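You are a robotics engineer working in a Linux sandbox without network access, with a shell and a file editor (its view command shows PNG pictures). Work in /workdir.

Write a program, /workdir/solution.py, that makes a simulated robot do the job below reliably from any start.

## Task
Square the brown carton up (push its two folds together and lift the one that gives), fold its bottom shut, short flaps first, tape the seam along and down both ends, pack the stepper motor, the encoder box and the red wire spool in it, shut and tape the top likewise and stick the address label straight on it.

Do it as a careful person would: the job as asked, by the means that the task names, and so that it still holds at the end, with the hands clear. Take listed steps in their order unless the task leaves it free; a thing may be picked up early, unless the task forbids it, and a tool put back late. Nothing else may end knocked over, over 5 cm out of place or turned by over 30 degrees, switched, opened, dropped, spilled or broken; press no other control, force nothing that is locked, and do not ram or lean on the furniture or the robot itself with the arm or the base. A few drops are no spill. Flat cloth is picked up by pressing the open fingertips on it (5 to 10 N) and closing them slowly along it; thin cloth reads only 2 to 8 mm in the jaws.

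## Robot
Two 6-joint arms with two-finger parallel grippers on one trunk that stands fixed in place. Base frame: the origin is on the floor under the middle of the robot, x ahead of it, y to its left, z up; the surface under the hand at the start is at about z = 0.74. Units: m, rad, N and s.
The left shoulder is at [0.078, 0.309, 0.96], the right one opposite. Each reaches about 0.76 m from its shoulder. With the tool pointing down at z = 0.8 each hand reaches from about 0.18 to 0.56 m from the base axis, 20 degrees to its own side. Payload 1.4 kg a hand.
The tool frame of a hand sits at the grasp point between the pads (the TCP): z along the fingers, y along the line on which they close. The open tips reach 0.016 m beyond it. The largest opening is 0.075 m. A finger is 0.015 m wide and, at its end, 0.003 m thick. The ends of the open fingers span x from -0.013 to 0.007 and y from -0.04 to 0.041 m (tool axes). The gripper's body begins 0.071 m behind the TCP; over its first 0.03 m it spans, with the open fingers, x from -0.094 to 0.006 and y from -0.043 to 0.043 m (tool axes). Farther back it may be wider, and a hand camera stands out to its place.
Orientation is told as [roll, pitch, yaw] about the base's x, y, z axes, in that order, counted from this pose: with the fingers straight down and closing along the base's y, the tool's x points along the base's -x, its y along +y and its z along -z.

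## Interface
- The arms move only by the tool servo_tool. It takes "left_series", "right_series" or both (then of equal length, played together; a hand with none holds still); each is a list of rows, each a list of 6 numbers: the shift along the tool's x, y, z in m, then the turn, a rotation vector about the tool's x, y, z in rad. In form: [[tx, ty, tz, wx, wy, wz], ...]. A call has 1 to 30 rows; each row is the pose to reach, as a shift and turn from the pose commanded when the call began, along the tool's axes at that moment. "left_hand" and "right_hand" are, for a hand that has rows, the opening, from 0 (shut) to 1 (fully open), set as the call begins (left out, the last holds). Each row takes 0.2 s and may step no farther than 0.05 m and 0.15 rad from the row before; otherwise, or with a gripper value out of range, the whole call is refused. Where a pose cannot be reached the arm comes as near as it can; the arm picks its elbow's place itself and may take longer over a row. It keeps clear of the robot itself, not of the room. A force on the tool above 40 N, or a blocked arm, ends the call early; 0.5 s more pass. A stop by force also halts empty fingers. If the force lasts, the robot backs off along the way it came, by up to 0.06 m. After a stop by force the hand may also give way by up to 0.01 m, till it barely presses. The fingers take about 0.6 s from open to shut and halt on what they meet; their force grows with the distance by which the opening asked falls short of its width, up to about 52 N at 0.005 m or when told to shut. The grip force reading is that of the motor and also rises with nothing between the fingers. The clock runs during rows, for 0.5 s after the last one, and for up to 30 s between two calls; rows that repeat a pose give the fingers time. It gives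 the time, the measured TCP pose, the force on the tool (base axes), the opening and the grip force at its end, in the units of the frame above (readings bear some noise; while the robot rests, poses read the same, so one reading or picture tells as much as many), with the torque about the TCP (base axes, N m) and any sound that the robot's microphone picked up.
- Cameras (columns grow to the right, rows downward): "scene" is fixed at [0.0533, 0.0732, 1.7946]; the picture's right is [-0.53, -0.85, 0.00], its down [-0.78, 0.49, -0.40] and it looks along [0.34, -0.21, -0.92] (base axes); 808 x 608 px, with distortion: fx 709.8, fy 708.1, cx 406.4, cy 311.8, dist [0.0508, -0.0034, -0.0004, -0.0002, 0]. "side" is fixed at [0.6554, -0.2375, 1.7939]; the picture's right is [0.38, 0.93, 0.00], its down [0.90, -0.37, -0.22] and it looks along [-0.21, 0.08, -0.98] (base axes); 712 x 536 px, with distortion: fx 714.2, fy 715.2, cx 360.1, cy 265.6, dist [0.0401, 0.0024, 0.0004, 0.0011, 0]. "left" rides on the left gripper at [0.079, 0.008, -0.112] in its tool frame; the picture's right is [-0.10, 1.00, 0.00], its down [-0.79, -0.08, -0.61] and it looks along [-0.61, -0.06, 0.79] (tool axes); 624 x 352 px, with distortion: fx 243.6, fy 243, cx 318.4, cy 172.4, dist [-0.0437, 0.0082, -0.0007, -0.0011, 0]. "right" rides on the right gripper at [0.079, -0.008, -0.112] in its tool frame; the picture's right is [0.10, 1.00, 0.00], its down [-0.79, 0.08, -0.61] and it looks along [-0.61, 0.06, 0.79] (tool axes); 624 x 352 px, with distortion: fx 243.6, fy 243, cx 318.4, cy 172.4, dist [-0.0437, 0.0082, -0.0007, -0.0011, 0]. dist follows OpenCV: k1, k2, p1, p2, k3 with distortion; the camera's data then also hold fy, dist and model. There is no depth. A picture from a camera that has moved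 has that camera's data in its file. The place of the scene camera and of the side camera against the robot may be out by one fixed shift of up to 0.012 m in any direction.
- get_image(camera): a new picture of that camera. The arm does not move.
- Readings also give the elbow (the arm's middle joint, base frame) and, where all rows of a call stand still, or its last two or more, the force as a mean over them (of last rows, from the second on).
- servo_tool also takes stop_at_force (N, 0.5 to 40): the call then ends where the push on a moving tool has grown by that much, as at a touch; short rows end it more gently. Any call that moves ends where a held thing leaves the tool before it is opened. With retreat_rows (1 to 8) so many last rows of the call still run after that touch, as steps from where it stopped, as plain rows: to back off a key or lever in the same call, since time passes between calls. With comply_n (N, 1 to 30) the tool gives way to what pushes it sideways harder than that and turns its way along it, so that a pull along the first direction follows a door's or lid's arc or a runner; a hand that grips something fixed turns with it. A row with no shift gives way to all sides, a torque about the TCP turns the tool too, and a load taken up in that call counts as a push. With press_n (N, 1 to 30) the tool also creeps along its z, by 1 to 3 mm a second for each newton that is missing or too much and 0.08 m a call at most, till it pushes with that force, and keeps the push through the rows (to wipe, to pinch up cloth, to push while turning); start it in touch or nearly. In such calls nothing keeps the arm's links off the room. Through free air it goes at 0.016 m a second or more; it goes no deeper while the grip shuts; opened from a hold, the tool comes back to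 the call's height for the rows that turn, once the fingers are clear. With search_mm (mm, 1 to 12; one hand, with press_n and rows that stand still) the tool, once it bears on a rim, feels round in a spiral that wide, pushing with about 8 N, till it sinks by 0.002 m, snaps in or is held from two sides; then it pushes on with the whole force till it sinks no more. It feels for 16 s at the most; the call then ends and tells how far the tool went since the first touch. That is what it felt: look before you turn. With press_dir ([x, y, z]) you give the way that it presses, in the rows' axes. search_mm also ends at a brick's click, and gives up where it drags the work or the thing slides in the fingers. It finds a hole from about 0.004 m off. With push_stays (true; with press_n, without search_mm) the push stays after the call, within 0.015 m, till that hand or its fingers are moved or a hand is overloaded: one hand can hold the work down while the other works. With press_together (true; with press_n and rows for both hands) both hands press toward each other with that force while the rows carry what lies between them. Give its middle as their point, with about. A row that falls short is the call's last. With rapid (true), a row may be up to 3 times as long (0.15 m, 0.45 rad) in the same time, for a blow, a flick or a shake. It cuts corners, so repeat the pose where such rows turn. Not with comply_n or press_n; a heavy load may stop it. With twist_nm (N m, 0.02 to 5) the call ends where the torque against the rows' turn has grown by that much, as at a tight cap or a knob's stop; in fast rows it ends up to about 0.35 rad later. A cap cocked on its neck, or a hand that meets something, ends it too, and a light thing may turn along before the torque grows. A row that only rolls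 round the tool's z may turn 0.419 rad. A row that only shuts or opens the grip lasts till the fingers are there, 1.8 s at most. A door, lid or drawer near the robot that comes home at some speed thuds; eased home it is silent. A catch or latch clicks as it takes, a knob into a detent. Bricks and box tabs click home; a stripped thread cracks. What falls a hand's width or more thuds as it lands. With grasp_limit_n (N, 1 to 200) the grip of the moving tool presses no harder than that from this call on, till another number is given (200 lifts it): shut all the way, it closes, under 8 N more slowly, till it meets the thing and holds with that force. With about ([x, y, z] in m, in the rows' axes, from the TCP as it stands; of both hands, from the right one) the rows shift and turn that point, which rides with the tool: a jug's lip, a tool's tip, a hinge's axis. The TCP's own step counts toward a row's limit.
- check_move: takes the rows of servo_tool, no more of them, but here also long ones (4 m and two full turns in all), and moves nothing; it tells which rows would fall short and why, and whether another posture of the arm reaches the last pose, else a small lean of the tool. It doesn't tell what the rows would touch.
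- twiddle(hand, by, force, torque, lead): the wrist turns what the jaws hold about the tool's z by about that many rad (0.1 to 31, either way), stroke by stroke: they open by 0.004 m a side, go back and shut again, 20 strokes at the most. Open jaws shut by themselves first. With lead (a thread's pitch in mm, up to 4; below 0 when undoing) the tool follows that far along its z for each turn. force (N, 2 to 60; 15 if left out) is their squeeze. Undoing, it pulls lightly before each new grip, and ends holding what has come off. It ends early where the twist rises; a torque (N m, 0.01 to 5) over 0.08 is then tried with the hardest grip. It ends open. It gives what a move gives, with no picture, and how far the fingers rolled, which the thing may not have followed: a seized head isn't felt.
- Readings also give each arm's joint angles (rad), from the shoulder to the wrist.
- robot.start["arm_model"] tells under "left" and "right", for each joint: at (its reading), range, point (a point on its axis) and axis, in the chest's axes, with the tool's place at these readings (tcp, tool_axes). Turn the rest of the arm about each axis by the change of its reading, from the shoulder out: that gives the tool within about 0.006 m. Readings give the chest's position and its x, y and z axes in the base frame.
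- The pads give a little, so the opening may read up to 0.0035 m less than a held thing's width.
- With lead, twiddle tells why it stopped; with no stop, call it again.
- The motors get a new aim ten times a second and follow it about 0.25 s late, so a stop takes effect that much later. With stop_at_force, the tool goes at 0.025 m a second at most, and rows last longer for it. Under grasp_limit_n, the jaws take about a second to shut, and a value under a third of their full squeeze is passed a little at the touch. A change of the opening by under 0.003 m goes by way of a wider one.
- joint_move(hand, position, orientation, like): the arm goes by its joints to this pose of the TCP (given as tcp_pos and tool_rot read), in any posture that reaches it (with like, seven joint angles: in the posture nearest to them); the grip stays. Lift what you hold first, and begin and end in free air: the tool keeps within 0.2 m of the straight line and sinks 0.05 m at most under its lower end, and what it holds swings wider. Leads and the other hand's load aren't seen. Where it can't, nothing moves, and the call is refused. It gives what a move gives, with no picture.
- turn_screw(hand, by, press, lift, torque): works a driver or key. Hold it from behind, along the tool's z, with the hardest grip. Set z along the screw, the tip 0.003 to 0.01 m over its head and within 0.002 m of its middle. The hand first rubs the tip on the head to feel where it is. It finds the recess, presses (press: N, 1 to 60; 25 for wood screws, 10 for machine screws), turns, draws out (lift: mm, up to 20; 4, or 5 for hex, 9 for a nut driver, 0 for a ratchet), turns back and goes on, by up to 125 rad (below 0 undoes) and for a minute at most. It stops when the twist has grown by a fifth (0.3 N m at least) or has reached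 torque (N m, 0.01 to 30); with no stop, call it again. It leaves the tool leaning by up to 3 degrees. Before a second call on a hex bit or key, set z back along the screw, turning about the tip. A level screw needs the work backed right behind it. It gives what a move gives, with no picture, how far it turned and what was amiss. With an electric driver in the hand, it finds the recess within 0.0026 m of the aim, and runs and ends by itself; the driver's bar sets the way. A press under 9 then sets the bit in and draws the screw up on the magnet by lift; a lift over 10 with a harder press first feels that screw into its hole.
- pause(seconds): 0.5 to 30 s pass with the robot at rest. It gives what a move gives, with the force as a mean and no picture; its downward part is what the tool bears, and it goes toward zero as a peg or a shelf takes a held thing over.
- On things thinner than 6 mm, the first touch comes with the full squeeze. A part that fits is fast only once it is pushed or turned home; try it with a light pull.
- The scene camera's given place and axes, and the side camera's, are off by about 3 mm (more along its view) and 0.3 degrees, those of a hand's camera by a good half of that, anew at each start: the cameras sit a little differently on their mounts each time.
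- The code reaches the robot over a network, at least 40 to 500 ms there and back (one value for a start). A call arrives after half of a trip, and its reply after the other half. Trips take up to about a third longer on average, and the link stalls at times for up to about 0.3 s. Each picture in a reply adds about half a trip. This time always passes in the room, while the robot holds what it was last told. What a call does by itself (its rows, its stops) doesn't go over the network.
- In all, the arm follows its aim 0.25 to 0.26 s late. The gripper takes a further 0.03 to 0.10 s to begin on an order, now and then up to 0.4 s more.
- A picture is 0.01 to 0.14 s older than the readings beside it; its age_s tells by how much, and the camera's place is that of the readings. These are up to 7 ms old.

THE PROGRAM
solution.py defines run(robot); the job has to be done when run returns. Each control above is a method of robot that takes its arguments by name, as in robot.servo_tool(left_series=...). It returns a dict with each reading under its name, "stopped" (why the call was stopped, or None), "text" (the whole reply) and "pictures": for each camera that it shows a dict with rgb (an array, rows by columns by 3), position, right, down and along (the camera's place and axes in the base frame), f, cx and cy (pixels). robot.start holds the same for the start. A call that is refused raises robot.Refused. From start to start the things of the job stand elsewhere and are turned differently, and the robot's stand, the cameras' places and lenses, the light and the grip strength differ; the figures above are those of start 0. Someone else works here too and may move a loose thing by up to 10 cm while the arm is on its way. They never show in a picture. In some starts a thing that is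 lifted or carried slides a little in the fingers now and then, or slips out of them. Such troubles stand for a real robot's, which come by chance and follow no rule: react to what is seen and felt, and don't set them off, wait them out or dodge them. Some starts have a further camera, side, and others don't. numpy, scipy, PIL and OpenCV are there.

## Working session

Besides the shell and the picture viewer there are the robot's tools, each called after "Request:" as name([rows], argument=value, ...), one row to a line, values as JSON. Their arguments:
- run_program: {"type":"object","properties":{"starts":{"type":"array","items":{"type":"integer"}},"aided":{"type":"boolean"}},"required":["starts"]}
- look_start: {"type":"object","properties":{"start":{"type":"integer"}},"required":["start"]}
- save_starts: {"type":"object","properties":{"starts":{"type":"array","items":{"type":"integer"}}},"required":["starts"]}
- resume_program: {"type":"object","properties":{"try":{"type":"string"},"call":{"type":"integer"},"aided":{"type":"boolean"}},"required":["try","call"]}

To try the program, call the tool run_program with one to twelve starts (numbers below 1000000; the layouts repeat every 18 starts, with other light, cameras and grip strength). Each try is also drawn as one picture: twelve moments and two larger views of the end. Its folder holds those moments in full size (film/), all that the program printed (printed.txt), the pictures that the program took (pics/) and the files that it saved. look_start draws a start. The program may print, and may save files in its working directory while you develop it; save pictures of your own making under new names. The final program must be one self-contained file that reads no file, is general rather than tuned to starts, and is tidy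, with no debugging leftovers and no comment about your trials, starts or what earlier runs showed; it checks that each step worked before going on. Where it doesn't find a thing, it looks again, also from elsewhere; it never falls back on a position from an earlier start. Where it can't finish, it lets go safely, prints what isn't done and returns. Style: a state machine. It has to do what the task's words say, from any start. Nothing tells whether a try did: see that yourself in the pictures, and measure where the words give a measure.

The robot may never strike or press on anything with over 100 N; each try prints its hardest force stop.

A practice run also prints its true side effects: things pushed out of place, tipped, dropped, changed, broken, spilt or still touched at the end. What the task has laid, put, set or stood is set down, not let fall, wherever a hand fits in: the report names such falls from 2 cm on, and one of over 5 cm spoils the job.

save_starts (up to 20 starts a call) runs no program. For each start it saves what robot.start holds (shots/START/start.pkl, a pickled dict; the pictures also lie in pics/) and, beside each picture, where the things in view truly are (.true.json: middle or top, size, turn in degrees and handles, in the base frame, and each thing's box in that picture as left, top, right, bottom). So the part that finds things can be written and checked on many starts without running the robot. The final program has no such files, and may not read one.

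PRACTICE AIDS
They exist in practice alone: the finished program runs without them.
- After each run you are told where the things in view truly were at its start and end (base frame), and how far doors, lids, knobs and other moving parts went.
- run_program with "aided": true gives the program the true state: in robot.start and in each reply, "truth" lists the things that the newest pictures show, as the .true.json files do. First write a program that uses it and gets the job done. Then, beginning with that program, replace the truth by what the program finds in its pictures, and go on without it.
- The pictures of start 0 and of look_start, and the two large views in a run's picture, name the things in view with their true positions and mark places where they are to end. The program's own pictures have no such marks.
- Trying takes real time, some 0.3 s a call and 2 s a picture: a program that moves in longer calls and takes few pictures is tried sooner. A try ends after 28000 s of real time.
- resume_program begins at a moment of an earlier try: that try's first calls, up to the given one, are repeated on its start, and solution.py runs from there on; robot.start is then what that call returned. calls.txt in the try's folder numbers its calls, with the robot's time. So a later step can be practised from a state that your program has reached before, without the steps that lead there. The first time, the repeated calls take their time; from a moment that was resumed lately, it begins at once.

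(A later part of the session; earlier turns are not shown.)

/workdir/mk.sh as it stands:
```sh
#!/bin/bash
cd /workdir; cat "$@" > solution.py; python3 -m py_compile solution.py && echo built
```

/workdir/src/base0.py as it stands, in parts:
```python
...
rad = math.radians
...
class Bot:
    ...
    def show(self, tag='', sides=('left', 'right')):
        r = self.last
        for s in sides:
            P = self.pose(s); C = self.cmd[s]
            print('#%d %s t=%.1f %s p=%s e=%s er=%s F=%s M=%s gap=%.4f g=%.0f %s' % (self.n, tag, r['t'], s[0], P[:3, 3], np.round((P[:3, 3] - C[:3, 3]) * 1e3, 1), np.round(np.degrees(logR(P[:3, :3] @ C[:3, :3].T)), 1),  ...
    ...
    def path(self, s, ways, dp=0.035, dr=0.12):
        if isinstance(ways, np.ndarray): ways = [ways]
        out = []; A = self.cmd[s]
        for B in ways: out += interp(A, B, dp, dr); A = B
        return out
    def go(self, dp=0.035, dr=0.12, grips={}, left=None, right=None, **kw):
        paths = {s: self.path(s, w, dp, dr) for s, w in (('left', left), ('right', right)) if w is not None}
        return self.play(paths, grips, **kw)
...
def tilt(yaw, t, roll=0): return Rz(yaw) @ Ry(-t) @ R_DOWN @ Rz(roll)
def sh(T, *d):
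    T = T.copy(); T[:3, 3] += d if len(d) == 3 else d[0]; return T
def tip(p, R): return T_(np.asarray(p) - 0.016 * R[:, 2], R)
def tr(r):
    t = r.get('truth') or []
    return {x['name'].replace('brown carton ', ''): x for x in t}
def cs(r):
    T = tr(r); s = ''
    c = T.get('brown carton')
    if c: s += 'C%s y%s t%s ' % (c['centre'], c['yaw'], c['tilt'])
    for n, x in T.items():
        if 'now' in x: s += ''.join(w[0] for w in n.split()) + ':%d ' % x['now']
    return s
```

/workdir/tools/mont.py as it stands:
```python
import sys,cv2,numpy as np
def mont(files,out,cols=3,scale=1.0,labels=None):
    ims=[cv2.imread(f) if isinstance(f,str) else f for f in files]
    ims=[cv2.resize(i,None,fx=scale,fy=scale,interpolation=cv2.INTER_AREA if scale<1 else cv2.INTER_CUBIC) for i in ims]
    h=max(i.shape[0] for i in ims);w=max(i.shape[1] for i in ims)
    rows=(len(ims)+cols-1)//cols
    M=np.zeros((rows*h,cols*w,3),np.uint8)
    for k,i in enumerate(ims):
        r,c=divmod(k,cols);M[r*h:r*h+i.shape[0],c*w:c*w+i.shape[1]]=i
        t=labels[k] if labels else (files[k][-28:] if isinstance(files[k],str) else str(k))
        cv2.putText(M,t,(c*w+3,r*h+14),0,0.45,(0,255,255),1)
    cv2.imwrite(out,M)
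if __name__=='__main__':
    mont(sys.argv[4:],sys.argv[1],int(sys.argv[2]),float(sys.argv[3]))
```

View /workdir/v/a.png

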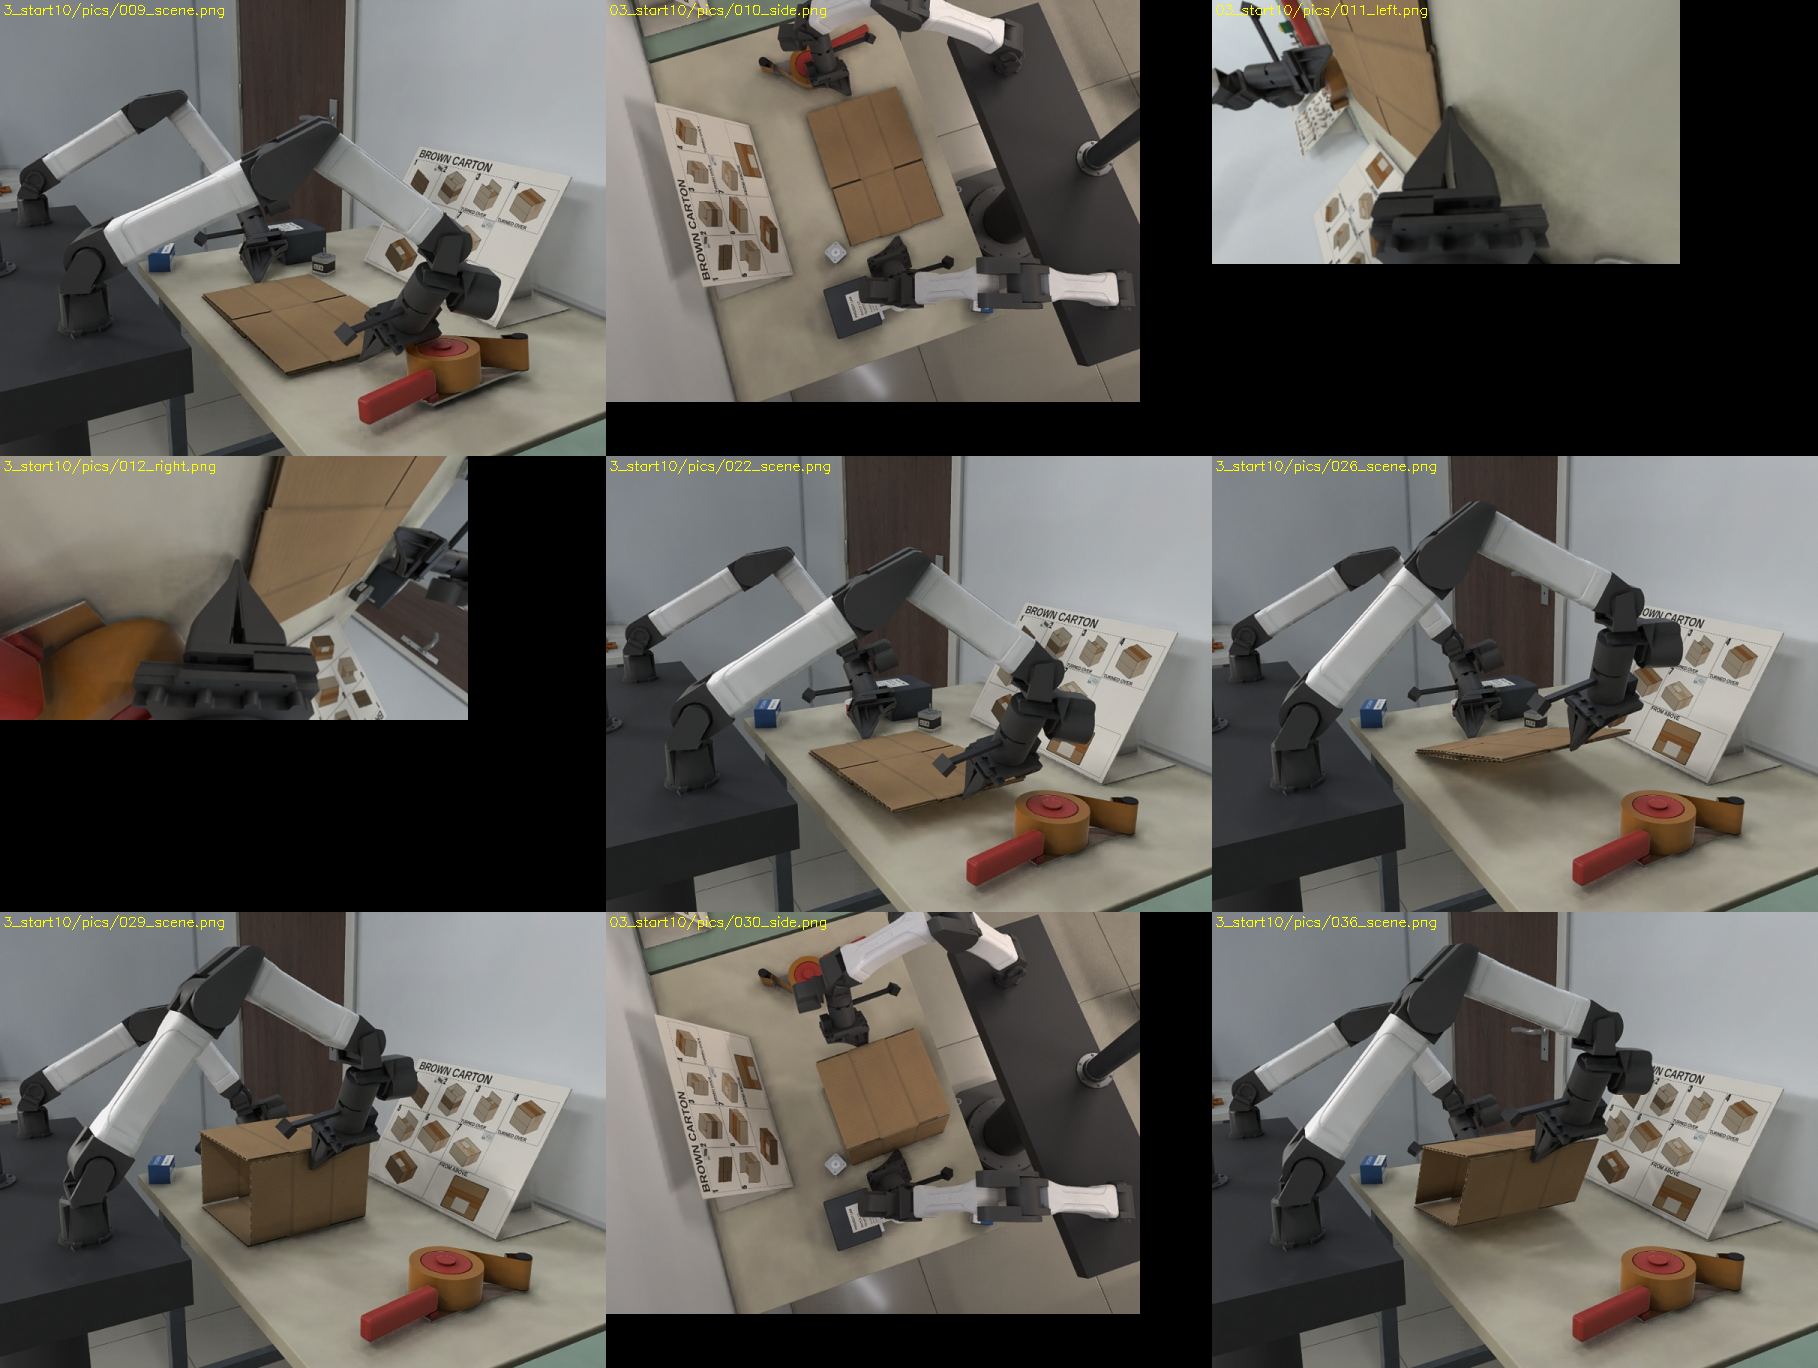

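```bash
cd /workdir; cat >> src/base0.py <<'EOF'

import os, sys
class Rec:
    """Development proxy: counts calls and stores the commanded poses for resuming."""
    def __init__(self, robot):
        self.r = robot; self.start = robot.start; self.Refused = robot.Refused; self.n = 0; self.log = {}; self.bot = None
    def __getattr__(self, k):
        f = getattr(self.r, k)
        def g(**kw):
            self.snap(); r = f(**kw); self.n += 1; self.bot.n = self.n; return r
        return g
    def snap(self): self.log[self.n] = dict(cmd={s: T.copy() for s, T in self.bot.cmd.items()}, arm=self.bot.arm, last={k: v for k, v in self.bot.last.items() if k != 'pictures'})
    def save(self):
        self.snap(); arm = self.bot.arm
        for v in self.log.values(): v.pop('arm', None)
        pickle.dump((self.log, self.start0), open('state.pkl', 'wb'))
def begin(robot, frm=None):
    rec = Rec(robot); rec.start0 = {k: v for k, v in robot.start.items() if k != 'pictures'}
    if frm:
        import glob
        log, rec.start0 = pickle.load(open(glob.glob('/workdir/runs/%03d_*/state.pkl' % frm[0])[0], 'rb'))
        rec.start = dict(rec.start0); rec.start.update(log[frm[1]]['last']); rec.n = frm[1]
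        rec.log = {k: v for k, v in log.items() if k <= frm[1]}
    b = Bot(rec); rec.bot = b
    if frm: b.cmd = log[frm[1]]['cmd']; b.n = frm[1]
    def note(r, what=''):
        b.last = r; return r
    b.note = note
    def pic(*cams):
        for cam in cams: r = rec.get_image(camera=cam)
        return r
    b.pic = pic
    return b
def run(robot):
    b = begin(robot, FROM); t0 = time.time()
    try: main(b)
    finally:
        b.robot.save(); print('real %.0f s' % (time.time() - t0))
FROM = None
EOF
cat > exp/e3.py <<'EOF'
def main(b):
    print(os.getcwd(), os.path.exists('/workdir/mk.sh'))
    RL = tilt(rad(-90), rad(55), rad(-90)); RR = tilt(rad(90), rad(5), rad(90))
    L = tip([0.45, 0.012, 0.74], RL); Rr = tip([0.45, -0.395, 0.74], RR)
    b.go(left=[sh(L,0,0,0.1), sh(L,0,0,0.02),sh(L,0,0,-0.004)], right=[sh(Rr,0,0,0.12), sh(Rr,0,0,0.02),sh(Rr,0,0,-0.004)], grips={'left':0,'right':0}); b.show('above')
    for y in (0.02,0.04,0.06,0.08,0.10,0.12):
        r=b.go(left=sh(L,0,-y*0.35,-0.004), right=sh(Rr,0,y,0.0+0.1*y),dp=0.01); b.show('y%.3f'%y); print(cs(r))
        if tr(r)['right wall']['now']>10: break
    b.pic('scene')
EOF
./mk.sh src/base0.py exp/e3.py
```

```text
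built
```

Request:
run_program(starts=[10], aided=true)

```text
start 10: the program ran to its end; ended at 11 s after 8 calls; force stops 0; side effects: spares carton is still touched; spares label is still touched; spares carton back is still touched; picture: runs/004_start10/film.png
truly, at the start (base frame, m): brown carton middle [0.45, -0.11, 0.742], turned -90.0 degrees; stepper motor middle [0.615, 0.005, 0.77], turned -65.0 degrees; brown carton inside top [0.41, -0.11, 0.823], turned -90.0 degrees; encoder box middle [0.308, 0.22, 0.762], turned 65.0 degrees; red wire spool middle [0.505, 0.165, 0.759], turned 92.0 degrees; address label middle [0.575, 0.145, 0.815], turned -90.0 degrees; brown carton left bottom flap middle [0.368, -0.08, 0.748], turned to 0.0 degrees (shut 90.0, open 0.0); brown carton front bottom flap middle [0.364, -0.11, 0.742], turned to 0.0 degrees (shut 90.0, open 0.0); brown carton left wall middle [0.45, -0.08, 0.748], turned to 2.0 degrees (shut 90.0, open 0.0); brown carton back bottom flap middle [0.364, -0.27, 0.751], turned to 0.0 degrees (shut 90.0, open 0.0); brown carton right bottom flap middle [0.368, -0.3, 0.745], turned to -0.0 degrees (shut 90.0, open 0.0); brown carton back wall middle [0.45, -0.27, 0.751], turned to 178.0 degrees (shut 90.0, open 0.0); brown carton left top flap middle [0.532, -0.08, 0.748], turned to 0.0 degrees (shut 90.0, open 0.0); brown carton front top flap middle [0.536, -0.11, 0.742], turned to 0.0 degrees (shut 90.0, open 0.0); brown carton right wall middle [0.45, -0.3, 0.745], turned to 2.0 degrees (shut 90.0, open 0.0); brown carton back top flap middle [0.536, -0.27, 0.751], turned to 0.0 degrees (shut 90.0, open 0.0)
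truly, at the end (base frame, m): brown carton middle [0.452, -0.105, 0.742], turned -89.0 degrees; stepper motor middle [0.615, 0.005, 0.77], turned -65.0 degrees; brown carton inside top [0.413, -0.106, 0.824], turned -89.0 degrees; encoder box middle [0.308, 0.22, 0.762], turned 65.0 degrees; red wire spool middle [0.505, 0.165, 0.759], turned 92.0 degrees; address label middle [0.576, 0.145, 0.817], turned -90.0 degrees; brown carton right wall middle [0.456, -0.295, 0.753], turned to 8.2 degrees (shut 90.0, open 0.0); brown carton left wall middle [0.452, -0.074, 0.757], turned to 8.2 degrees (shut 90.0, open 0.0); brown carton back wall middle [0.455, -0.263, 0.768], turned to 171.8 degrees (shut 90.0, open 0.0); brown carton right bottom flap middle [0.373, -0.296, 0.753], turned to -0.0 degrees (shut 90.0, open 0.0); brown carton right top flap middle [0.538, -0.293, 0.753], turned to -0.0 degrees (shut 90.0, open 0.0); brown carton left top flap middle [0.534, -0.072, 0.757], turned to 0.0 degrees (shut 90.0, open 0.0); brown carton left bottom flap middle [0.369, -0.075, 0.757], turned to 0.0 degrees (shut 90.0, open 0.0); red tape gun middle [0.494, -0.511, 0.769], turned 10.0 degrees; brown carton back bottom flap middle [0.369, -0.265, 0.768], turned to 0.0 degrees (shut 90.0, open 0.0); brown carton back top flap middle [0.541, -0.262, 0.768], turned to 0.0 degrees (shut 90.0, open 0.0)
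truly, parts that move: brown carton left bottom flap turns from 90 (shut) to 0 (open) degrees: 0 at the start, 0 to 0 on the way, 0 at the end; brown carton front bottom flap turns from 90 (shut) to 0 (open) degrees: 0 at the start, 0 to 0 on the way, 0 at the end; brown carton left wall turns from 90 (shut) to 0 (open) degrees: 2 at the start, 2 to 8.2 on the way, 8.2 at the end; brown carton back bottom flap turns from 90 (shut) to 0 (open) degrees: 0 at the start, 0 to 0 on the way, 0 at the end; brown carton right bottom flap turns from 90 (shut) to 0 (open) degrees: -0 at the start, -0 to -0 on the way, -0 at the end; brown carton back wall turns from 90 (shut) to 0 (open) degrees: 178 at the start, 171.8 to 178 on the way, 171.8 at the end; brown carton left top flap turns from 90 (shut) to 0 (open) degrees: 0 at the start, 0 to 0 on the way, 0 at the end; brown carton front top flap turns from 90 (shut) to 0 (open) degrees: 0 at the start, 0 to 0 on the way, 0 at the end
0.7533] e=[ 5.4 -6.   8.1] er=[-0.9 -2.3 -1. ] F=[-0.5, 0.5, 1.9] M=[-0.03, -0.1, -0.02] gap=0.0002 g=43 
#1 above t=3.5 r p=[ 0.4505 -0.398   0.7566] e=[ 0.5 -1.6  4.7] er=[-0.2 -0.1 -0.2] F=[-7.4, 1.4, 2.2] M=[-0.06, 0.06, 0.04] gap=0.0000 g=44 
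#2 y0.020 t=4.7 l p=[0.4541 0.017  0.7535] e=[ 4.1 -1.1  8.3] er=[-0.8 -1.1 -0.3] F=[-2.9, 0.8, 2.7] M=[-0.01, -0.06, -0.03] gap=0.0002 g=44 
#2 y0.020 t=4.7 r p=[ 0.4504 -0.3809  0.7569] e=[ 0.4 -4.5 -1. ] er=[-0.8  0.   0. ] F=[5.3, -1.4, 0.5] M=[0.0, -0.01, 0.03] gap=0.0000 g=44 
C[0.45, -0.109, 0.742] y-90.0 t0 rw:2 lw:2 bw:178 rtf:0 rbf:0 ltf:0 lbf:0 btf:0 bbf:0 
#3 y0.040 t=5.8 l p=[0.4542 0.0155 0.7534] e=[4.2 4.4 8.2] er=[-0.7 -0.5  0.1] F=[-2.5, 3.5, 4.5] M=[0.04, -0.16, 0.03] gap=0.0002 g=43 
#3 y0.040 t=5.8 r p=[ 0.4513 -0.3751  0.7563] e=[  1.3 -18.7  -3.6] er=[-2.6 -0.1 -0.6] F=[-1.9, -3.9, 0.0] M=[0.1, 0.05, 0.0] gap=0.0000 g=44 
C[0.45, -0.105, 0.742] y-90.0 t0 rw:2 lw:2 bw:178 rbf:0 rtf:0 ltf:0 lbf:0 bbf:0 btf:0 
#4 y0.060 t=7.0 l p=[0.4544 0.0149 0.7536] e=[ 4.4 10.8  8.4] er=[-0.5  0.2  0.5] F=[-5.4, 6.7, 4.8] M=[0.06, -0.76, 0.7] gap=0.0002 g=43 
#4 y0.060 t=7.0 r p=[ 0.4529 -0.3737  0.76  ] e=[  2.9 -37.3  -1.9] er=[-6.2 -0.5 -0.8] F=[3.2, -8.8, -1.3] M=[0.09, 0.05, -0.01] gap=0.0000 g=44 
C[0.451, -0.105, 0.743] y-90.0 t1 rw:2 lw:2 bw:178 rbf:0 rtf:0 ltf:0 lbf:0 bbf:0 btf:0 
#5 y0.080 t=8.1 l p=[0.454  0.0142 0.7536] e=[ 4.  17.1  8.4] er=[-0.3  0.8  0.8] F=[-5.7, 8.9, 6.8] M=[0.04, -0.2, -0.07] gap=0.0002 g=44 
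#5 y0.080 t=8.1 r p=[ 0.4537 -0.3722  0.7626] e=[  3.7 -55.8  -1.3] er=[-9.7 -0.9 -0.8] F=[-2.7, -12.1, 0.9] M=[0.11, 0.04, 0.05] gap=0.0000 g=44 
C[0.451, -0.105, 0.744] y-89.0 t1 rw:2 lw:2 bw:178 rbf:0 rtf:0 ltf:0 lbf:0 bbf:0 btf:0 
#6 y0.100 t=9.3 l p=[0.4539 0.0135 0.7536] e=[ 3.9 23.4  8.4] er=[-0.1  1.8  1.2] F=[-6.9, 13.2, 6.8] M=[0.1, -0.23, -0.11] gap=0.0002 g=43 
#6 y0.100 t=9.3 r p=[ 0.4545 -0.3705  0.7663] e=[  4.5 -74.1   0.4] er=[-13.3  -1.1  -0.7] F=[-1.2, -16.2, 0.2] M=[0.07, 0.0, 0.04] gap=0.0000 g=44 
C[0.452, -0.105, 0.742] y-89.0 t0 rw:6 lw:6 bw:174 rbf:0 rtf:0 ltf:0 lbf:0 bbf:0 btf:0 
#7 y0.120 t=10.5 l p=[0.4538 0.0129 0.7541] e=[ 3.8 29.8  8.9] er=[0.4 2.8 1.6] F=[-6.4, 14.8, 7.7] M=[0.0, -0.16, -0.18] gap=0.0002 g=43 
#7 y0.120 t=10.5 r p=[ 0.4564 -0.3688  0.7718] e=[  6.4 -92.4   3.9] er=[-16.7  -1.5  -0.7] F=[3.6, -20.6, 0.3] M=[0.1, 0.01, 0.16] gap=0.0000 g=44 
C[0.452, -0.105, 0.742] y-89.0 t0 rw:8 lw:8 bw:171 rbf:0 rtf:0 ltf:0 lbf:0 bbf:0 btf:0 
real 20 s
```

```bash
cd /workdir; d=$(ls -d runs/* | tail -1); ls $d; head -12 $d/printed.txt | cut -c1-170;  python3 tools/mont.py v/a.png 3 0.75 $(ls $d/pics/*.png | grep -v 000_)
```

```text
calls.txt
film
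film.png
pics
printed.txt
solution.py
state.pkl
/workdir/runs/004_start10 True
#1 above t=3.5 l p=[0.4554 0.0191 0.7533] e=[ 5.4 -6.   8.1] er=[-0.9 -2.3 -1. ] F=[-0.5, 0.5, 1.9] M=[-0.03, -0.1, -0.02] gap=0.0002 g=43 
#1 above t=3.5 r p=[ 0.4505 -0.398   0.7566] e=[ 0.5 -1.6  4.7] er=[-0.2 -0.1 -0.2] F=[-7.4, 1.4, 2.2] M=[-0.06, 0.06, 0.04] gap=0.0000 g=44 
#2 y0.020 t=4.7 l p=[0.4541 0.017  0.7535] e=[ 4.1 -1.1  8.3] er=[-0.8 -1.1 -0.3] F=[-2.9, 0.8, 2.7] M=[-0.01, -0.06, -0.03] gap=0.0002 g=44 
#2 y0.020 t=4.7 r p=[ 0.4504 -0.3809  0.7569] e=[ 0.4 -4.5 -1. ] er=[-0.8  0.   0. ] F=[5.3, -1.4, 0.5] M=[0.0, -0.01, 0.03] gap=0.0000 g=44 
C[0.45, -0.109, 0.742] y-90.0 t0 rw:2 lw:2 bw:178 rtf:0 rbf:0 ltf:0 lbf:0 btf:0 bbf:0 
#3 y0.040 t=5.8 l p=[0.4542 0.0155 0.7534] e=[4.2 4.4 8.2] er=[-0.7 -0.5  0.1] F=[-2.5, 3.5, 4.5] M=[0.04, -0.16, 0.03] gap=0.0002 g=43 
#3 y0.040 t=5.8 r p=[ 0.4513 -0.3751  0.7563] e=[  1.3 -18.7  -3.6] er=[-2.6 -0.1 -0.6] F=[-1.9, -3.9, 0.0] M=[0.1, 0.05, 0.0] gap=0.0000 g=44 
C[0.45, -0.105, 0.742] y-90.0 t0 rw:2 lw:2 bw:178 rbf:0 rtf:0 ltf:0 lbf:0 bbf:0 btf:0 
#4 y0.060 t=7.0 l p=[0.4544 0.0149 0.7536] e=[ 4.4 10.8  8.4] er=[-0.5  0.2  0.5] F=[-5.4, 6.7, 4.8] M=[0.06, -0.76, 0.7] gap=0.0002 g=43 
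#4 y0.060 t=7.0 r p=[ 0.4529 -0.3737  0.76  ] e=[  2.9 -37.3  -1.9] er=[-6.2 -0.5 -0.8] F=[3.2, -8.8, -1.3] M=[0.09, 0.05, -0.01] gap=0.0000 g=44 
C[0.451, -0.105, 0.743] y-90.0 t1 rw:2 lw:2 bw:178 rbf:0 rtf:0 ltf:0 lbf:0 bbf:0 btf:0 
```

```bash
cd /workdir; cat > exp/e4.py <<'EOF'
FROM=(4,8)
def main(b):
    RL = tilt(rad(-90), rad(55), rad(-90)); RR = tilt(rad(90), rad(25), rad(90))
    L = tip([0.45, 0.012, 0.74], RL)
    def arc(a,lead=0.0,r=0.16):
        return tip([0.455,-0.215-r*math.cos(rad(a))+lead,0.743+r*math.sin(rad(a))-0.025*math.sin(rad(min(a,90)))],tilt(rad(90),rad(25),rad(90)))
    r=b.go(left=sh(L,0,-0.02,-0.002),right=[arc(15,0.07),arc(30,0.03),arc(45,0.01),arc(60,0.005)],dp=0.015); b.show('60');print(cs(r))
    for a in (75,90,100,110):
        r=b.go(left=sh(L,0,-0.005,-0.002),right=arc(a),dp=0.015); b.show('%d'%a);print(cs(r))
    b.pic('scene')
    r=b.go(right=[arc(90),arc(70),arc(50),arc(30),sh(arc(30),0,-0.04,0.05)],dp=0.03); print(cs(r))
    for k in (1,3,10): r=b.robot.pause(seconds=k); print(cs(r))
    b.pic('scene')
EOF
./mk.sh src/base0.py exp/e4.py; cat > last.sh <<'EOF'
#!/bin/bash
# last.sh cols scale : montage of the newest run's own pictures
cd /workdir; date; d=$(ls -d runs/* | tail -1); echo $d; python3 tools/mont.py v/a.png ${1:-3} ${2:-0.7} $(ls $d/pics/*.png | grep -v 000_)
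EOF
chmod +x last.sh
```

```text
built
```

Request:
resume_program(try="004_start10", call=8, aided=true)

```text
start 10: the program ran to its end; ended at 37 s after 11 calls; force stops 0; side effects: spares label is still touched; picture: runs/005_start10/film.png
truly, at the start (base frame, m): brown carton middle [0.45, -0.11, 0.742], turned -90.0 degrees; stepper motor middle [0.615, 0.005, 0.77], turned -65.0 degrees; brown carton inside top [0.41, -0.11, 0.823], turned -90.0 degrees; encoder box middle [0.308, 0.22, 0.762], turned 65.0 degrees; red wire spool middle [0.505, 0.165, 0.759], turned 92.0 degrees; address label middle [0.575, 0.145, 0.815], turned -90.0 degrees; brown carton left bottom flap middle [0.368, -0.08, 0.748], turned to 0.0 degrees (shut 90.0, open 0.0); brown carton front bottom flap middle [0.364, -0.11, 0.742], turned to 0.0 degrees (shut 90.0, open 0.0); brown carton left wall middle [0.45, -0.08, 0.748], turned to 2.0 degrees (shut 90.0, open 0.0); brown carton back bottom flap middle [0.364, -0.27, 0.751], turned to 0.0 degrees (shut 90.0, open 0.0); brown carton right bottom flap middle [0.368, -0.3, 0.745], turned to -0.0 degrees (shut 90.0, open 0.0); brown carton back wall middle [0.45, -0.27, 0.751], turned to 178.0 degrees (shut 90.0, open 0.0); brown carton left top flap middle [0.532, -0.08, 0.748], turned to 0.0 degrees (shut 90.0, open 0.0); brown carton front top flap middle [0.536, -0.11, 0.742], turned to 0.0 degrees (shut 90.0, open 0.0); brown carton right wall middle [0.45, -0.3, 0.745], turned to 2.0 degrees (shut 90.0, open 0.0); brown carton back top flap middle [0.536, -0.27, 0.751], turned to 0.0 degrees (shut 90.0, open 0.0)
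truly, at the end (base frame, m): brown carton middle [0.454, -0.101, 0.742], turned -89.0 degrees; stepper motor middle [0.615, 0.005, 0.77], turned -65.0 degrees; brown carton inside top [0.414, -0.102, 0.823], turned -89.0 degrees; encoder box middle [0.308, 0.22, 0.762], turned 65.0 degrees; red wire spool middle [0.505, 0.165, 0.759], turned 92.0 degrees; address label middle [0.576, 0.145, 0.819], turned -90.0 degrees; brown carton left wall middle [0.452, -0.048, 0.799], turned to 42.8 degrees (shut 90.0, open 0.0); brown carton left top flap middle [0.535, -0.046, 0.799], turned to 0.0 degrees (shut 90.0, open 0.0); brown carton left bottom flap middle [0.37, -0.05, 0.799], turned to 0.0 degrees (shut 90.0, open 0.0); brown carton front top flap middle [0.54, -0.098, 0.742], turned to 0.1 degrees (shut 90.0, open 0.0); brown carton right wall middle [0.458, -0.271, 0.797], turned to 42.8 degrees (shut 90.0, open 0.0); brown carton front bottom flap middle [0.367, -0.103, 0.742], turned to 0.7 degrees (shut 90.0, open 0.0); red tape gun middle [0.494, -0.511, 0.769], turned 10.0 degrees; brown carton right bottom flap middle [0.376, -0.272, 0.797], turned to 0.1 degrees (shut 90.0, open 0.0); brown carton right top flap middle [0.54, -0.268, 0.797], turned to -0.0 degrees (shut 90.0, open 0.0); brown carton back wall middle [0.457, -0.218, 0.854], turned to 137.2 degrees (shut 90.0, open 0.0)
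truly, parts that move: brown carton left bottom flap turns from 90 (shut) to 0 (open) degrees: 0 at the start, 0 to 0 on the way, 0 at the end; brown carton front bottom flap turns from 90 (shut) to 0 (open) degrees: 0 at the start, 0 to 0.7 on the way, 0.7 at the end; brown carton left wall turns from 90 (shut) to 0 (open) degrees: 2 at the start, 2 to 111.5 on the way, 42.8 at the end; brown carton back bottom flap turns from 90 (shut) to 0 (open) degrees: 0 at the start, 0 to 0 on the way, 0 at the end; brown carton right bottom flap turns from 90 (shut) to 0 (open) degrees: -0 at the start, -0 to 0.1 on the way, 0.1 at the end; brown carton back wall turns from 90 (shut) to 0 (open) degrees: 178 at the start, 68.5 to 178 on the way, 137.2 at the end; brown carton left top flap turns from 90 (shut) to 0 (open) degrees: 0 at the start, 0 to 0 on the way, 0 at the end; brown carton front top flap turns from 90 (shut) to 0 (open) degrees: 0 at the start, 0 to 0.1 on the way, 0.1 at the end
#9 60 t=13.3 l p=[0.4552 0.019  0.7542] e=[ 5.2 13.9  7. ] er=[-0.   1.5  1.1] F=[1.1, 5.9, 3.2] M=[0.06, -0.03, -0.03] gap=0.0002 g=44 
#9 60 t=13.3 r p=[ 0.4599 -0.3212  0.8712] e=[  4.9 -24.4  -3.2] er=[-4.9 -1.7 -0.1] F=[3.5, -5.1, 0.4] M=[-0.15, -0.16, 0.04] gap=0.0000 g=44 
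C[0.454, -0.101, 0.742] y-88.0 t0 lw:48 rw:48 ltf:0 bw:131 rbf:0 rtf:0 lbf:0 bbf:0 btf:0 ftf:0 
#10 75 t=14.5 l p=[0.4551 0.0209 0.7537] e=[5.1 0.8 6.5] er=[-0.2  0.1  0.3] F=[3.3, 0.3, 1.8] M=[0.04, 0.12, -0.01] gap=0.0002 g=43 
#10 75 t=14.5 r p=[ 0.4603 -0.2764  0.8843] e=[  5.3 -13.2  -3.6] er=[-2.3 -1.1 -0.3] F=[1.6, -3.2, 0.7] M=[-0.08, -0.09, -0.01] gap=0.0000 g=45 
C[0.455, -0.1, 0.742] y-88.0 t0 rw:67 lw:67 ltf:0 rtf:0 rbf:0 bw:112 lbf:0 btf:0 bbf:0 ftf:0 
#11 90 t=15.7 l p=[0.4551 0.0209 0.7537] e=[5.1 0.8 6.5] er=[-0.2  0.1  0.3] F=[2.2, -0.6, 1.6] M=[0.12, 0.08, -0.01] gap=0.0002 g=43 
#11 90 t=15.7 r p=[ 0.4557 -0.2319  0.8886] e=[  0.7 -10.1  -3.9] er=[-1.7  0.  -0.1] F=[4.5, -2.1, 0.6] M=[-0.05, 0.0, 0.01] gap=0.0000 g=44 
C[0.454, -0.101, 0.743] y-88.0 t1 rw:84 lw:84 rbf:0 rtf:0 ltf:0 lbf:0 bw:95 bbf:0 ftf:0 btf:0 
#12 100 t=16.6 l p=[0.4551 0.0209 0.7538] e=[5.1 0.8 6.6] er=[-0.2  0.1  0.3] F=[3.1, 0.3, -0.1] M=[0.1, 0.1, 0.02] gap=0.0002 g=44 
#12 100 t=16.6 r p=[ 0.4549 -0.2016  0.8873] e=[-0.1 -7.6 -2.8] er=[-1.6  0.1  0. ] F=[-0.3, -1.3, 0.8] M=[-0.08, 0.07, 0.07] gap=0.0000 g=45 
C[0.454, -0.101, 0.744] y-88.0 t1 rw:98 lw:98 rbf:0 rtf:0 ltf:0 lbf:0 bw:81 ftf:0 bbf:0 btf:0 
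#13 110 t=17.6 l p=[0.4551 0.0209 0.7537] e=[5.1 0.8 6.5] er=[-0.2  0.1  0.3] F=[2.7, 0.5, 1.2] M=[0.07, 0.08, 0.07] gap=0.0002 g=43 
#13 110 t=17.6 r p=[ 0.456  -0.1735  0.8845] e=[ 1.  -6.5  1.6] er=[-1.3 -0.5 -0. ] F=[5.8, -1.1, 2.2] M=[-0.11, 0.05, 0.07] gap=0.0000 g=45 
C[0.454, -0.101, 0.744] y-89.0 t1 rw:111 lw:111 rtf:0 ltf:0 rbf:0 lbf:0 bw:68 ftf:0 fbf:0 btf:0 
C[0.454, -0.101, 0.742] y-89.0 t0 lw:42 ltf:0 lbf:0 ftf:0 rw:42 fbf:0 rbf:0 rtf:0 bw:137 
C[0.454, -0.101, 0.742] y-89.0 t0 lw:42 ltf:0 lbf:0 ftf:0 rw:42 fbf:0 rbf:0 rtf:0 bw:137 
C[0.454, -0.101, 0.742] y-89.0 t0 lw:42 ltf:0 lbf:0 ftf:0 rw:42 fbf:0 rbf:0 rtf:0 bw:137 
C[0.454, -0.101, 0.742] y-89.0 t0 lw:42 ltf:0 lbf:0 ftf:0 rw:42 fbf:0 rbf:0 rtf:0 bw:137 
real 42 s
```

```bash
cd /workdir; ./last.sh; cat runs/005*/calls.txt | tr '\n' ';'
```

```text
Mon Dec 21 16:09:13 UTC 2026
runs/005_start10
1 3.5 s servo_tool;2 4.7 s servo_tool;3 5.8 s servo_tool;4 6.9 s servo_tool;5 8.1 s servo_tool;6 9.3 s servo_tool;7 10.4 s servo_tool;8 10.5 s get_image;9 13.3 s servo_tool;10 14.5 s servo_tool;11 15.7 s servo_tool;12 16.6 s servo_tool;13 17.6 s servo_tool;14 17.7 s get_image;15 20.5 s servo_tool;16 22.1 s pause;17 25.6 s pause;18 36.2 s pause;19 36.5 s get_image;
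```

```bash
cd /workdir; cat > exp/e5.py <<'EOF'
def main(b):
    RL = tilt(rad(-65), rad(45), rad(-90))
    L = tip([0.45, 0.012, 0.74], RL)
    G=0.04
    def hand(p,t):
        R=tilt(rad(90),rad(t),rad(90))
        y=R[:,1] if R[1,1]>0 else -R[:,1]
        return tip(np.asarray(p)+y*G/2,R)
    H=hand([0.445,-0.392,0.74],20)
    b.go(left=[sh(L,0,0,0.1), sh(L,0,0,0.02),sh(L,0,0,-0.004)], right=[sh(H,0,0,0.12), sh(H,0,0,0.02),sh(H,0,0,-0.002)], grips={'left':0,'right':G/0.075}); b.show('above')
    r=b.go(left=sh(L,0,-0.02,-0.004), right=sh(H,0,0.05,0.0),dp=0.015); b.show('push'); print(cs(r))
    def arc(a,lead=0.0,dn=0.02,t=25):
        return hand([0.45,-0.215-0.16*math.cos(rad(a))+lead,0.743+0.16*math.sin(rad(a))-dn],t)
    for a,l,dn in ((8,0.06,0.01),(14,0.06,0.012),(25,0.04,0.015),(45,0.015,0.02),(70,0.005,0.02),(95,0,0.025)):
        r=b.go(right=arc(a,l,dn),dp=0.015); b.show('a%d'%a,['right']); print(cs(r))
    b.pic('scene')
    r=b.go(right=arc(100,0,0.035)); print(cs(r))
    r=b.go(left=[sh(L,-0.02,0.04,0.03),sh(L,-0.1,0.15,0.2)]); print(cs(r))
    for a in (115,130,145):
        r=b.go(right=arc(a,0,0.03,20),dp=0.015); b.show('a%d'%a,['right']); print(cs(r))
    b.pic('scene')
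    r=b.go(right=[arc(a,0,0.02,20) for a in (130,115,100,85)]+[sh(arc(70),0,-0.03,0.06)],dp=0.015); print(cs(r))
    r=b.robot.pause(seconds=2); print(cs(r))
    b.pic('scene')
EOF
./mk.sh src/base0.py exp/e5.py
```

```text
built
```

Request:
run_program(starts=[10], aided=true)

```text
start 10: the program ran to its end; ended at 26 s after 18 calls; force stops 0; side effects: none; picture: runs/006_start10/film.png
truly, at the start (base frame, m): brown carton middle [0.45, -0.11, 0.742], turned -90.0 degrees; stepper motor middle [0.615, 0.005, 0.77], turned -65.0 degrees; brown carton inside top [0.41, -0.11, 0.823], turned -90.0 degrees; encoder box middle [0.308, 0.22, 0.762], turned 65.0 degrees; red wire spool middle [0.505, 0.165, 0.759], turned 92.0 degrees; address label middle [0.575, 0.145, 0.815], turned -90.0 degrees; brown carton left bottom flap middle [0.368, -0.08, 0.748], turned to 0.0 degrees (shut 90.0, open 0.0); brown carton front bottom flap middle [0.364, -0.11, 0.742], turned to 0.0 degrees (shut 90.0, open 0.0); brown carton left wall middle [0.45, -0.08, 0.748], turned to 2.0 degrees (shut 90.0, open 0.0); brown carton back bottom flap middle [0.364, -0.27, 0.751], turned to 0.0 degrees (shut 90.0, open 0.0); brown carton right bottom flap middle [0.368, -0.3, 0.745], turned to -0.0 degrees (shut 90.0, open 0.0); brown carton back wall middle [0.45, -0.27, 0.751], turned to 178.0 degrees (shut 90.0, open 0.0); brown carton left top flap middle [0.532, -0.08, 0.748], turned to 0.0 degrees (shut 90.0, open 0.0); brown carton front top flap middle [0.536, -0.11, 0.742], turned to 0.0 degrees (shut 90.0, open 0.0); brown carton right wall middle [0.45, -0.3, 0.745], turned to 2.0 degrees (shut 90.0, open 0.0); brown carton back top flap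 middle [0.536, -0.27, 0.751], turned to 0.0 degrees (shut 90.0, open 0.0)
truly, at the end (base frame, m): brown carton middle [0.381, 0.064, 0.742], turned -72.0 degrees; stepper motor middle [0.615, 0.005, 0.77], turned -65.0 degrees; brown carton inside top [0.343, 0.052, 0.824], turned -72.0 degrees; encoder box middle [0.308, 0.22, 0.762], turned 65.0 degrees; red wire spool middle [0.503, 0.189, 0.759], turned 77.0 degrees; address label middle [0.575, 0.145, 0.815], turned -90.0 degrees; brown carton left wall middle [0.372, 0.093, 0.748], turned to 2.0 degrees (shut 90.0, open 0.0); brown carton left bottom flap middle [0.293, 0.068, 0.748], turned to 0.5 degrees (shut 90.0, open 0.0); brown carton left top flap middle [0.45, 0.119, 0.748], turned to 0.3 degrees (shut 90.0, open 0.0); brown carton front bottom flap middle [0.299, 0.038, 0.742], turned to -0.1 degrees (shut 90.0, open 0.0); brown carton front top flap middle [0.463, 0.091, 0.742], turned to 0.1 degrees (shut 90.0, open 0.0); brown carton right bottom flap middle [0.361, -0.142, 0.745], turned to -0.1 degrees (shut 90.0, open 0.0); brown carton right wall middle [0.44, -0.116, 0.745], turned to 2.0 degrees (shut 90.0, open 0.0); brown carton back bottom flap middle [0.348, -0.114, 0.751], turned to 0.5 degrees (shut 90.0, open 0.0); brown carton back wall middle [0.43, -0.088, 0.751], turned to 178.0 degrees (shut 90.0, open 0.0); red tape gun middle [0.494, -0.511, 0.769], turned 10.0 degrees
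truly, parts that move: brown carton left bottom flap turns from 90 (shut) to 0 (open) degrees: 0 at the start, -0.1 to 0.5 on the way, 0.5 at the end; brown carton front bottom flap turns from 90 (shut) to 0 (open) degrees: 0 at the start, -0.1 to 0.3 on the way, -0.1 at the end; brown carton left wall turns from 90 (shut) to 0 (open) degrees: 2 at the start, 2 to 2.1 on the way, 2 at the end; brown carton back bottom flap turns from 90 (shut) to 0 (open) degrees: 0 at the start, 0 to 0.5 on the way, 0.5 at the end; brown carton right bottom flap turns from 90 (shut) to 0 (open) degrees: -0 at the start, -0.1 to 0.3 on the way, -0.1 at the end; brown carton back wall turns from 90 (shut) to 0 (open) degrees: 178 at the start, 177.9 to 178 on the way, 178 at the end; brown carton left top flap turns from 90 (shut) to 0 (open) degrees: 0 at the start, 0 to 0.3 on the way, 0.3 at the end; brown carton front top flap turns from 90 (shut) to 0 (open) degrees: 0 at the start, 0 to 0.4 on the way, 0.1 at the end
545 -0.3545  0.769 ] e=[  4.5 -52.4  -9.2] er=[-9.7 -1.9 -0.3] F=[9.1, -13.3, -2.4] M=[-0.14, 0.14, 0.1] gap=0.0410 g=5 
C[0.454, -0.108, 0.746] y-89.0 t2 rw:2 lw:2 bw:178 rbf:0 rtf:0 ltf:0 bbf:0 lbf:0 btf:0 ftf:0 
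#4 a14 t=6.5 r p=[ 0.4604 -0.3537  0.7814] e=[ 10.4 -54.8 -11.3] er=[-10.6  -3.3  -0.2] F=[3.6, -12.0, -2.6] M=[-0.14, -0.07, 0.02] gap=0.0410 g=5 
C[0.456, -0.107, 0.75] y-88.0 t3 rw:2 lw:2 bw:178 rbf:0 rtf:0 ltf:0 lbf:0 bbf:0 btf:0 ftf:0 
#5 a25 t=7.5 r p=[ 0.458  -0.3528  0.808 ] e=[  8.  -44.2 -10.6] er=[-10.1  -2.   -0.1] F=[-0.1, -7.9, -1.7] M=[-0.26, -0.08, -0.02] gap=0.0408 g=4 
C[0.455, -0.107, 0.758] y-88.0 t6 rw:2 lw:2 bw:178 rbf:0 rtf:0 ltf:0 lbf:0 bbf:0 btf:0 ftf:0 
#6 a45 t=8.6 r p=[ 0.4577 -0.3455  0.8498] e=[  7.7 -43.7  -9.3] er=[-9.5 -2.2 -0.1] F=[0.5, -9.6, -0.5] M=[-0.25, -0.08, 0.03] gap=0.0408 g=3 
C[0.455, -0.105, 0.77] y-88.0 t12 rw:2 lw:2 bw:178 rbf:0 rtf:0 ltf:0 lbf:0 bbf:0 btf:0 ftf:0 
#7 a70 t=10.2 r p=[ 0.4716 -0.3279  0.8925] e=[ 21.6 -74.5  -3.8] er=[-13.9  -6.3  -0.9] F=[3.6, -15.0, 4.2] M=[-0.2, -0.13, 0.08] gap=0.0412 g=7 
C[0.459, -0.1, 0.783] y-85.0 t19 rw:2 lw:2 bw:178 rbf:0 rtf:0 ltf:0 lbf:0 bbf:0 btf:0 ftf:0 
#8 a95 t=11.8 r p=[ 0.4971 -0.311   0.9076] e=[  47.1 -121.3    7.3] er=[-23.5 -12.5  -3. ] F=[5.7, -23.5, 10.0] M=[-0.42, -0.01, 0.22] gap=0.0418 g=11 
C[0.467, -0.097, 0.789] y-81.0 t23 rw:2 lw:2 bw:178 rbf:0 rtf:0 ltf:0 lbf:0 bbf:0 btf:0 ftf:0 
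C[0.474, -0.096, 0.79] y-77.0 t23 rw:2 lw:2 bw:178 rbf:0 rtf:0 ltf:0 lbf:0 bbf:0 btf:0 ftf:0 
C[0.387, 0.06, 0.819] y-73.0 t19 rw:2 bw:177 rbf:0 bbf:0 lw:2 lbf:0 rtf:0 btf:0 fbf:0 ltf:0 
#12 a115 t=16.3 r p=[ 0.4504 -0.1358  0.882 ] e=[ 0.4 -1.7  2.1] er=[ 0.6 -0.3 -0.1] F=[4.7, 0.8, 1.8] M=[0.02, 0.12, -0.03] gap=0.0400 g=0 
C[0.381, 0.064, 0.742] y-72.0 t0 rw:2 bw:178 rtf:0 btf:0 rbf:0 bbf:0 lw:2 lbf:0 ltf:0 fbf:0 
#13 a130 t=17.5 r p=[ 0.4477 -0.1     0.8591] e=[-2.3 -1.2  1.7] er=[ 0.5  0.3 -0. ] F=[-6.2, -3.1, 0.9] M=[0.0, 0.09, 0.07] gap=0.0400 g=0 
C[0.381, 0.064, 0.742] y-72.0 t0 bw:178 rw:2 btf:0 rtf:0 bbf:0 rbf:0 lw:2 ftf:0 lbf:0 ltf:0 
#14 a145 t=18.7 r p=[ 0.4491 -0.0719  0.8301] e=[-0.9 -1.3  3.5] er=[ 0.5  0.1 -0. ] F=[-1.5, -1.7, 1.2] M=[0.01, 0.09, -0.01] gap=0.0400 g=0 
C[0.381, 0.064, 0.742] y-72.0 t0 bw:178 rw:2 btf:0 rtf:0 bbf:0 rbf:0 ftf:0 lw:2 fbf:0 ltf:0 
C[0.381, 0.064, 0.742] y-72.0 t0 lw:2 lbf:0 ltf:0 fbf:0 ftf:0 rbf:0 rw:2 bbf:0 bw:178 
C[0.381, 0.064, 0.742] y-72.0 t0 lw:2 lbf:0 ltf:0 fbf:0 ftf:0 rbf:0 rw:2 bbf:0 bw:178 
real 41 s
```

```bash
cd /workdir; ./last.sh
```

```text
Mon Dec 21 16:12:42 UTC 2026
runs/006_start10
```

View /workdir/v/a.png

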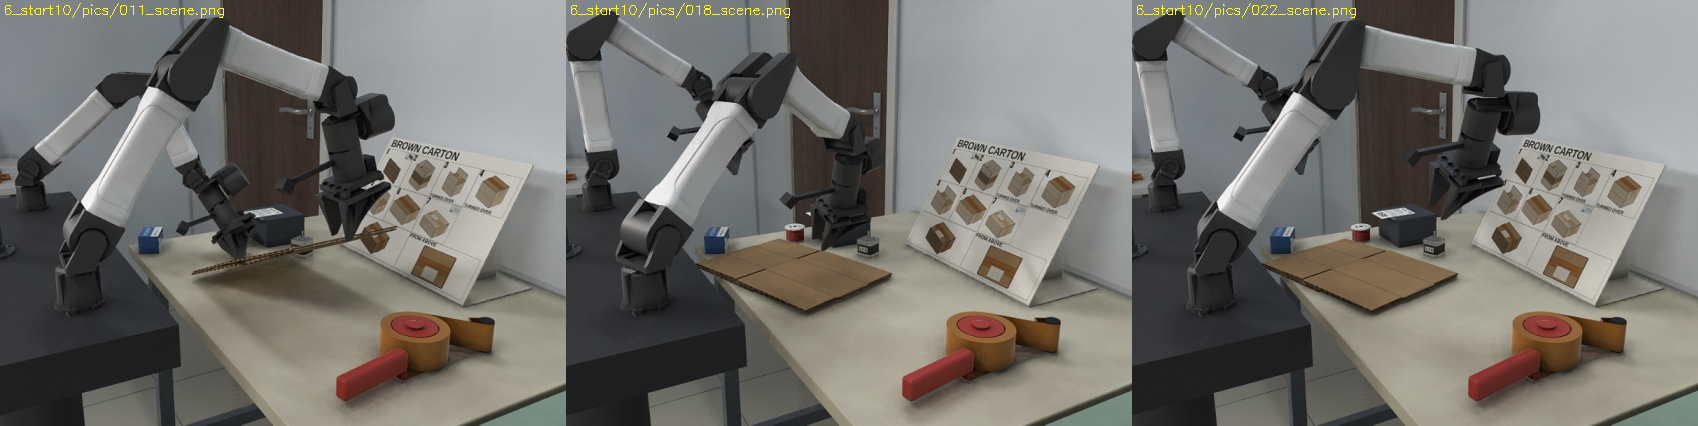

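```bash
cd /workdir; cat > exp/e6.py <<'EOF'
FROM=(5,12)
def main(b):
    RL = tilt(rad(-90), rad(55), rad(-90))
    L = tip([0.45, 0.012, 0.74], RL)
    def arc(a,dy,dn,t=5):
        return tip([0.452,-0.211-0.16*math.cos(rad(a))+dy,0.743+0.16*math.sin(rad(a))-dn],tilt(rad(90),rad(t),rad(90)))
    r=b.go(right=[arc(100,-0.02,0.06,15),arc(100,-0.025,0.095,10)],dp=0.012); b.show('hook',['right']); print(cs(r))
    b.pic('scene')
    r=b.go(left=[sh(L,-0.03,0.02,0.02),sh(L,-0.1,0.1,0.2)]); print(cs(r))
    for a in (115,130,140):
        r=b.go(right=arc(a,-0.025,0.095,10),dp=0.012); b.show('a%d'%a,['right']); print(cs(r))
    b.pic('scene')
    r=b.go(right=[arc(a,-0.025,0.09,10) for a in (125,110,95,80,65)]+[sh(arc(60,-0.03,0),0,-0.02,0.04)],dp=0.02); print(cs(r))
    r=b.robot.pause(seconds=1); print(cs(r))
    T=tr(r); a0=T['right wall']['now']; c=np.array(T['brown carton']['centre'])
    def top(a,dn):
        return tip([c[0],c[1]-0.11+0.04-0.16*math.cos(rad(a)),0.747+0.16*math.sin(rad(a))-dn],tilt(rad(90),rad(10),rad(90)))
    b.go(right=[top(a0,-0.05),top(a0,-0.01)])
    for amax in (155,170):
        r=b.go(right=[sh(top(a0,0.01),0,0.02,0)]+[top(a,0.012) for a in np.arange(a0+15,amax,10)]+[top(amax,0.01)],dp=0.015); b.show('top',['right']); print(cs(r))
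        r=b.go(right=[top(a,0.005) for a in np.arange(amax,95,-10)]+[top(95,-0.04)],dp=0.015); print('released',cs(r))
        T=tr(r); a0=T['right wall']['now']; c=np.array(T['brown carton']['centre'])
        b.go(right=[top(a0,-0.03),top(a0,-0.01)])
    b.pic('scene')
EOF
./mk.sh src/base0.py exp/e6.py
```

```text
built
```

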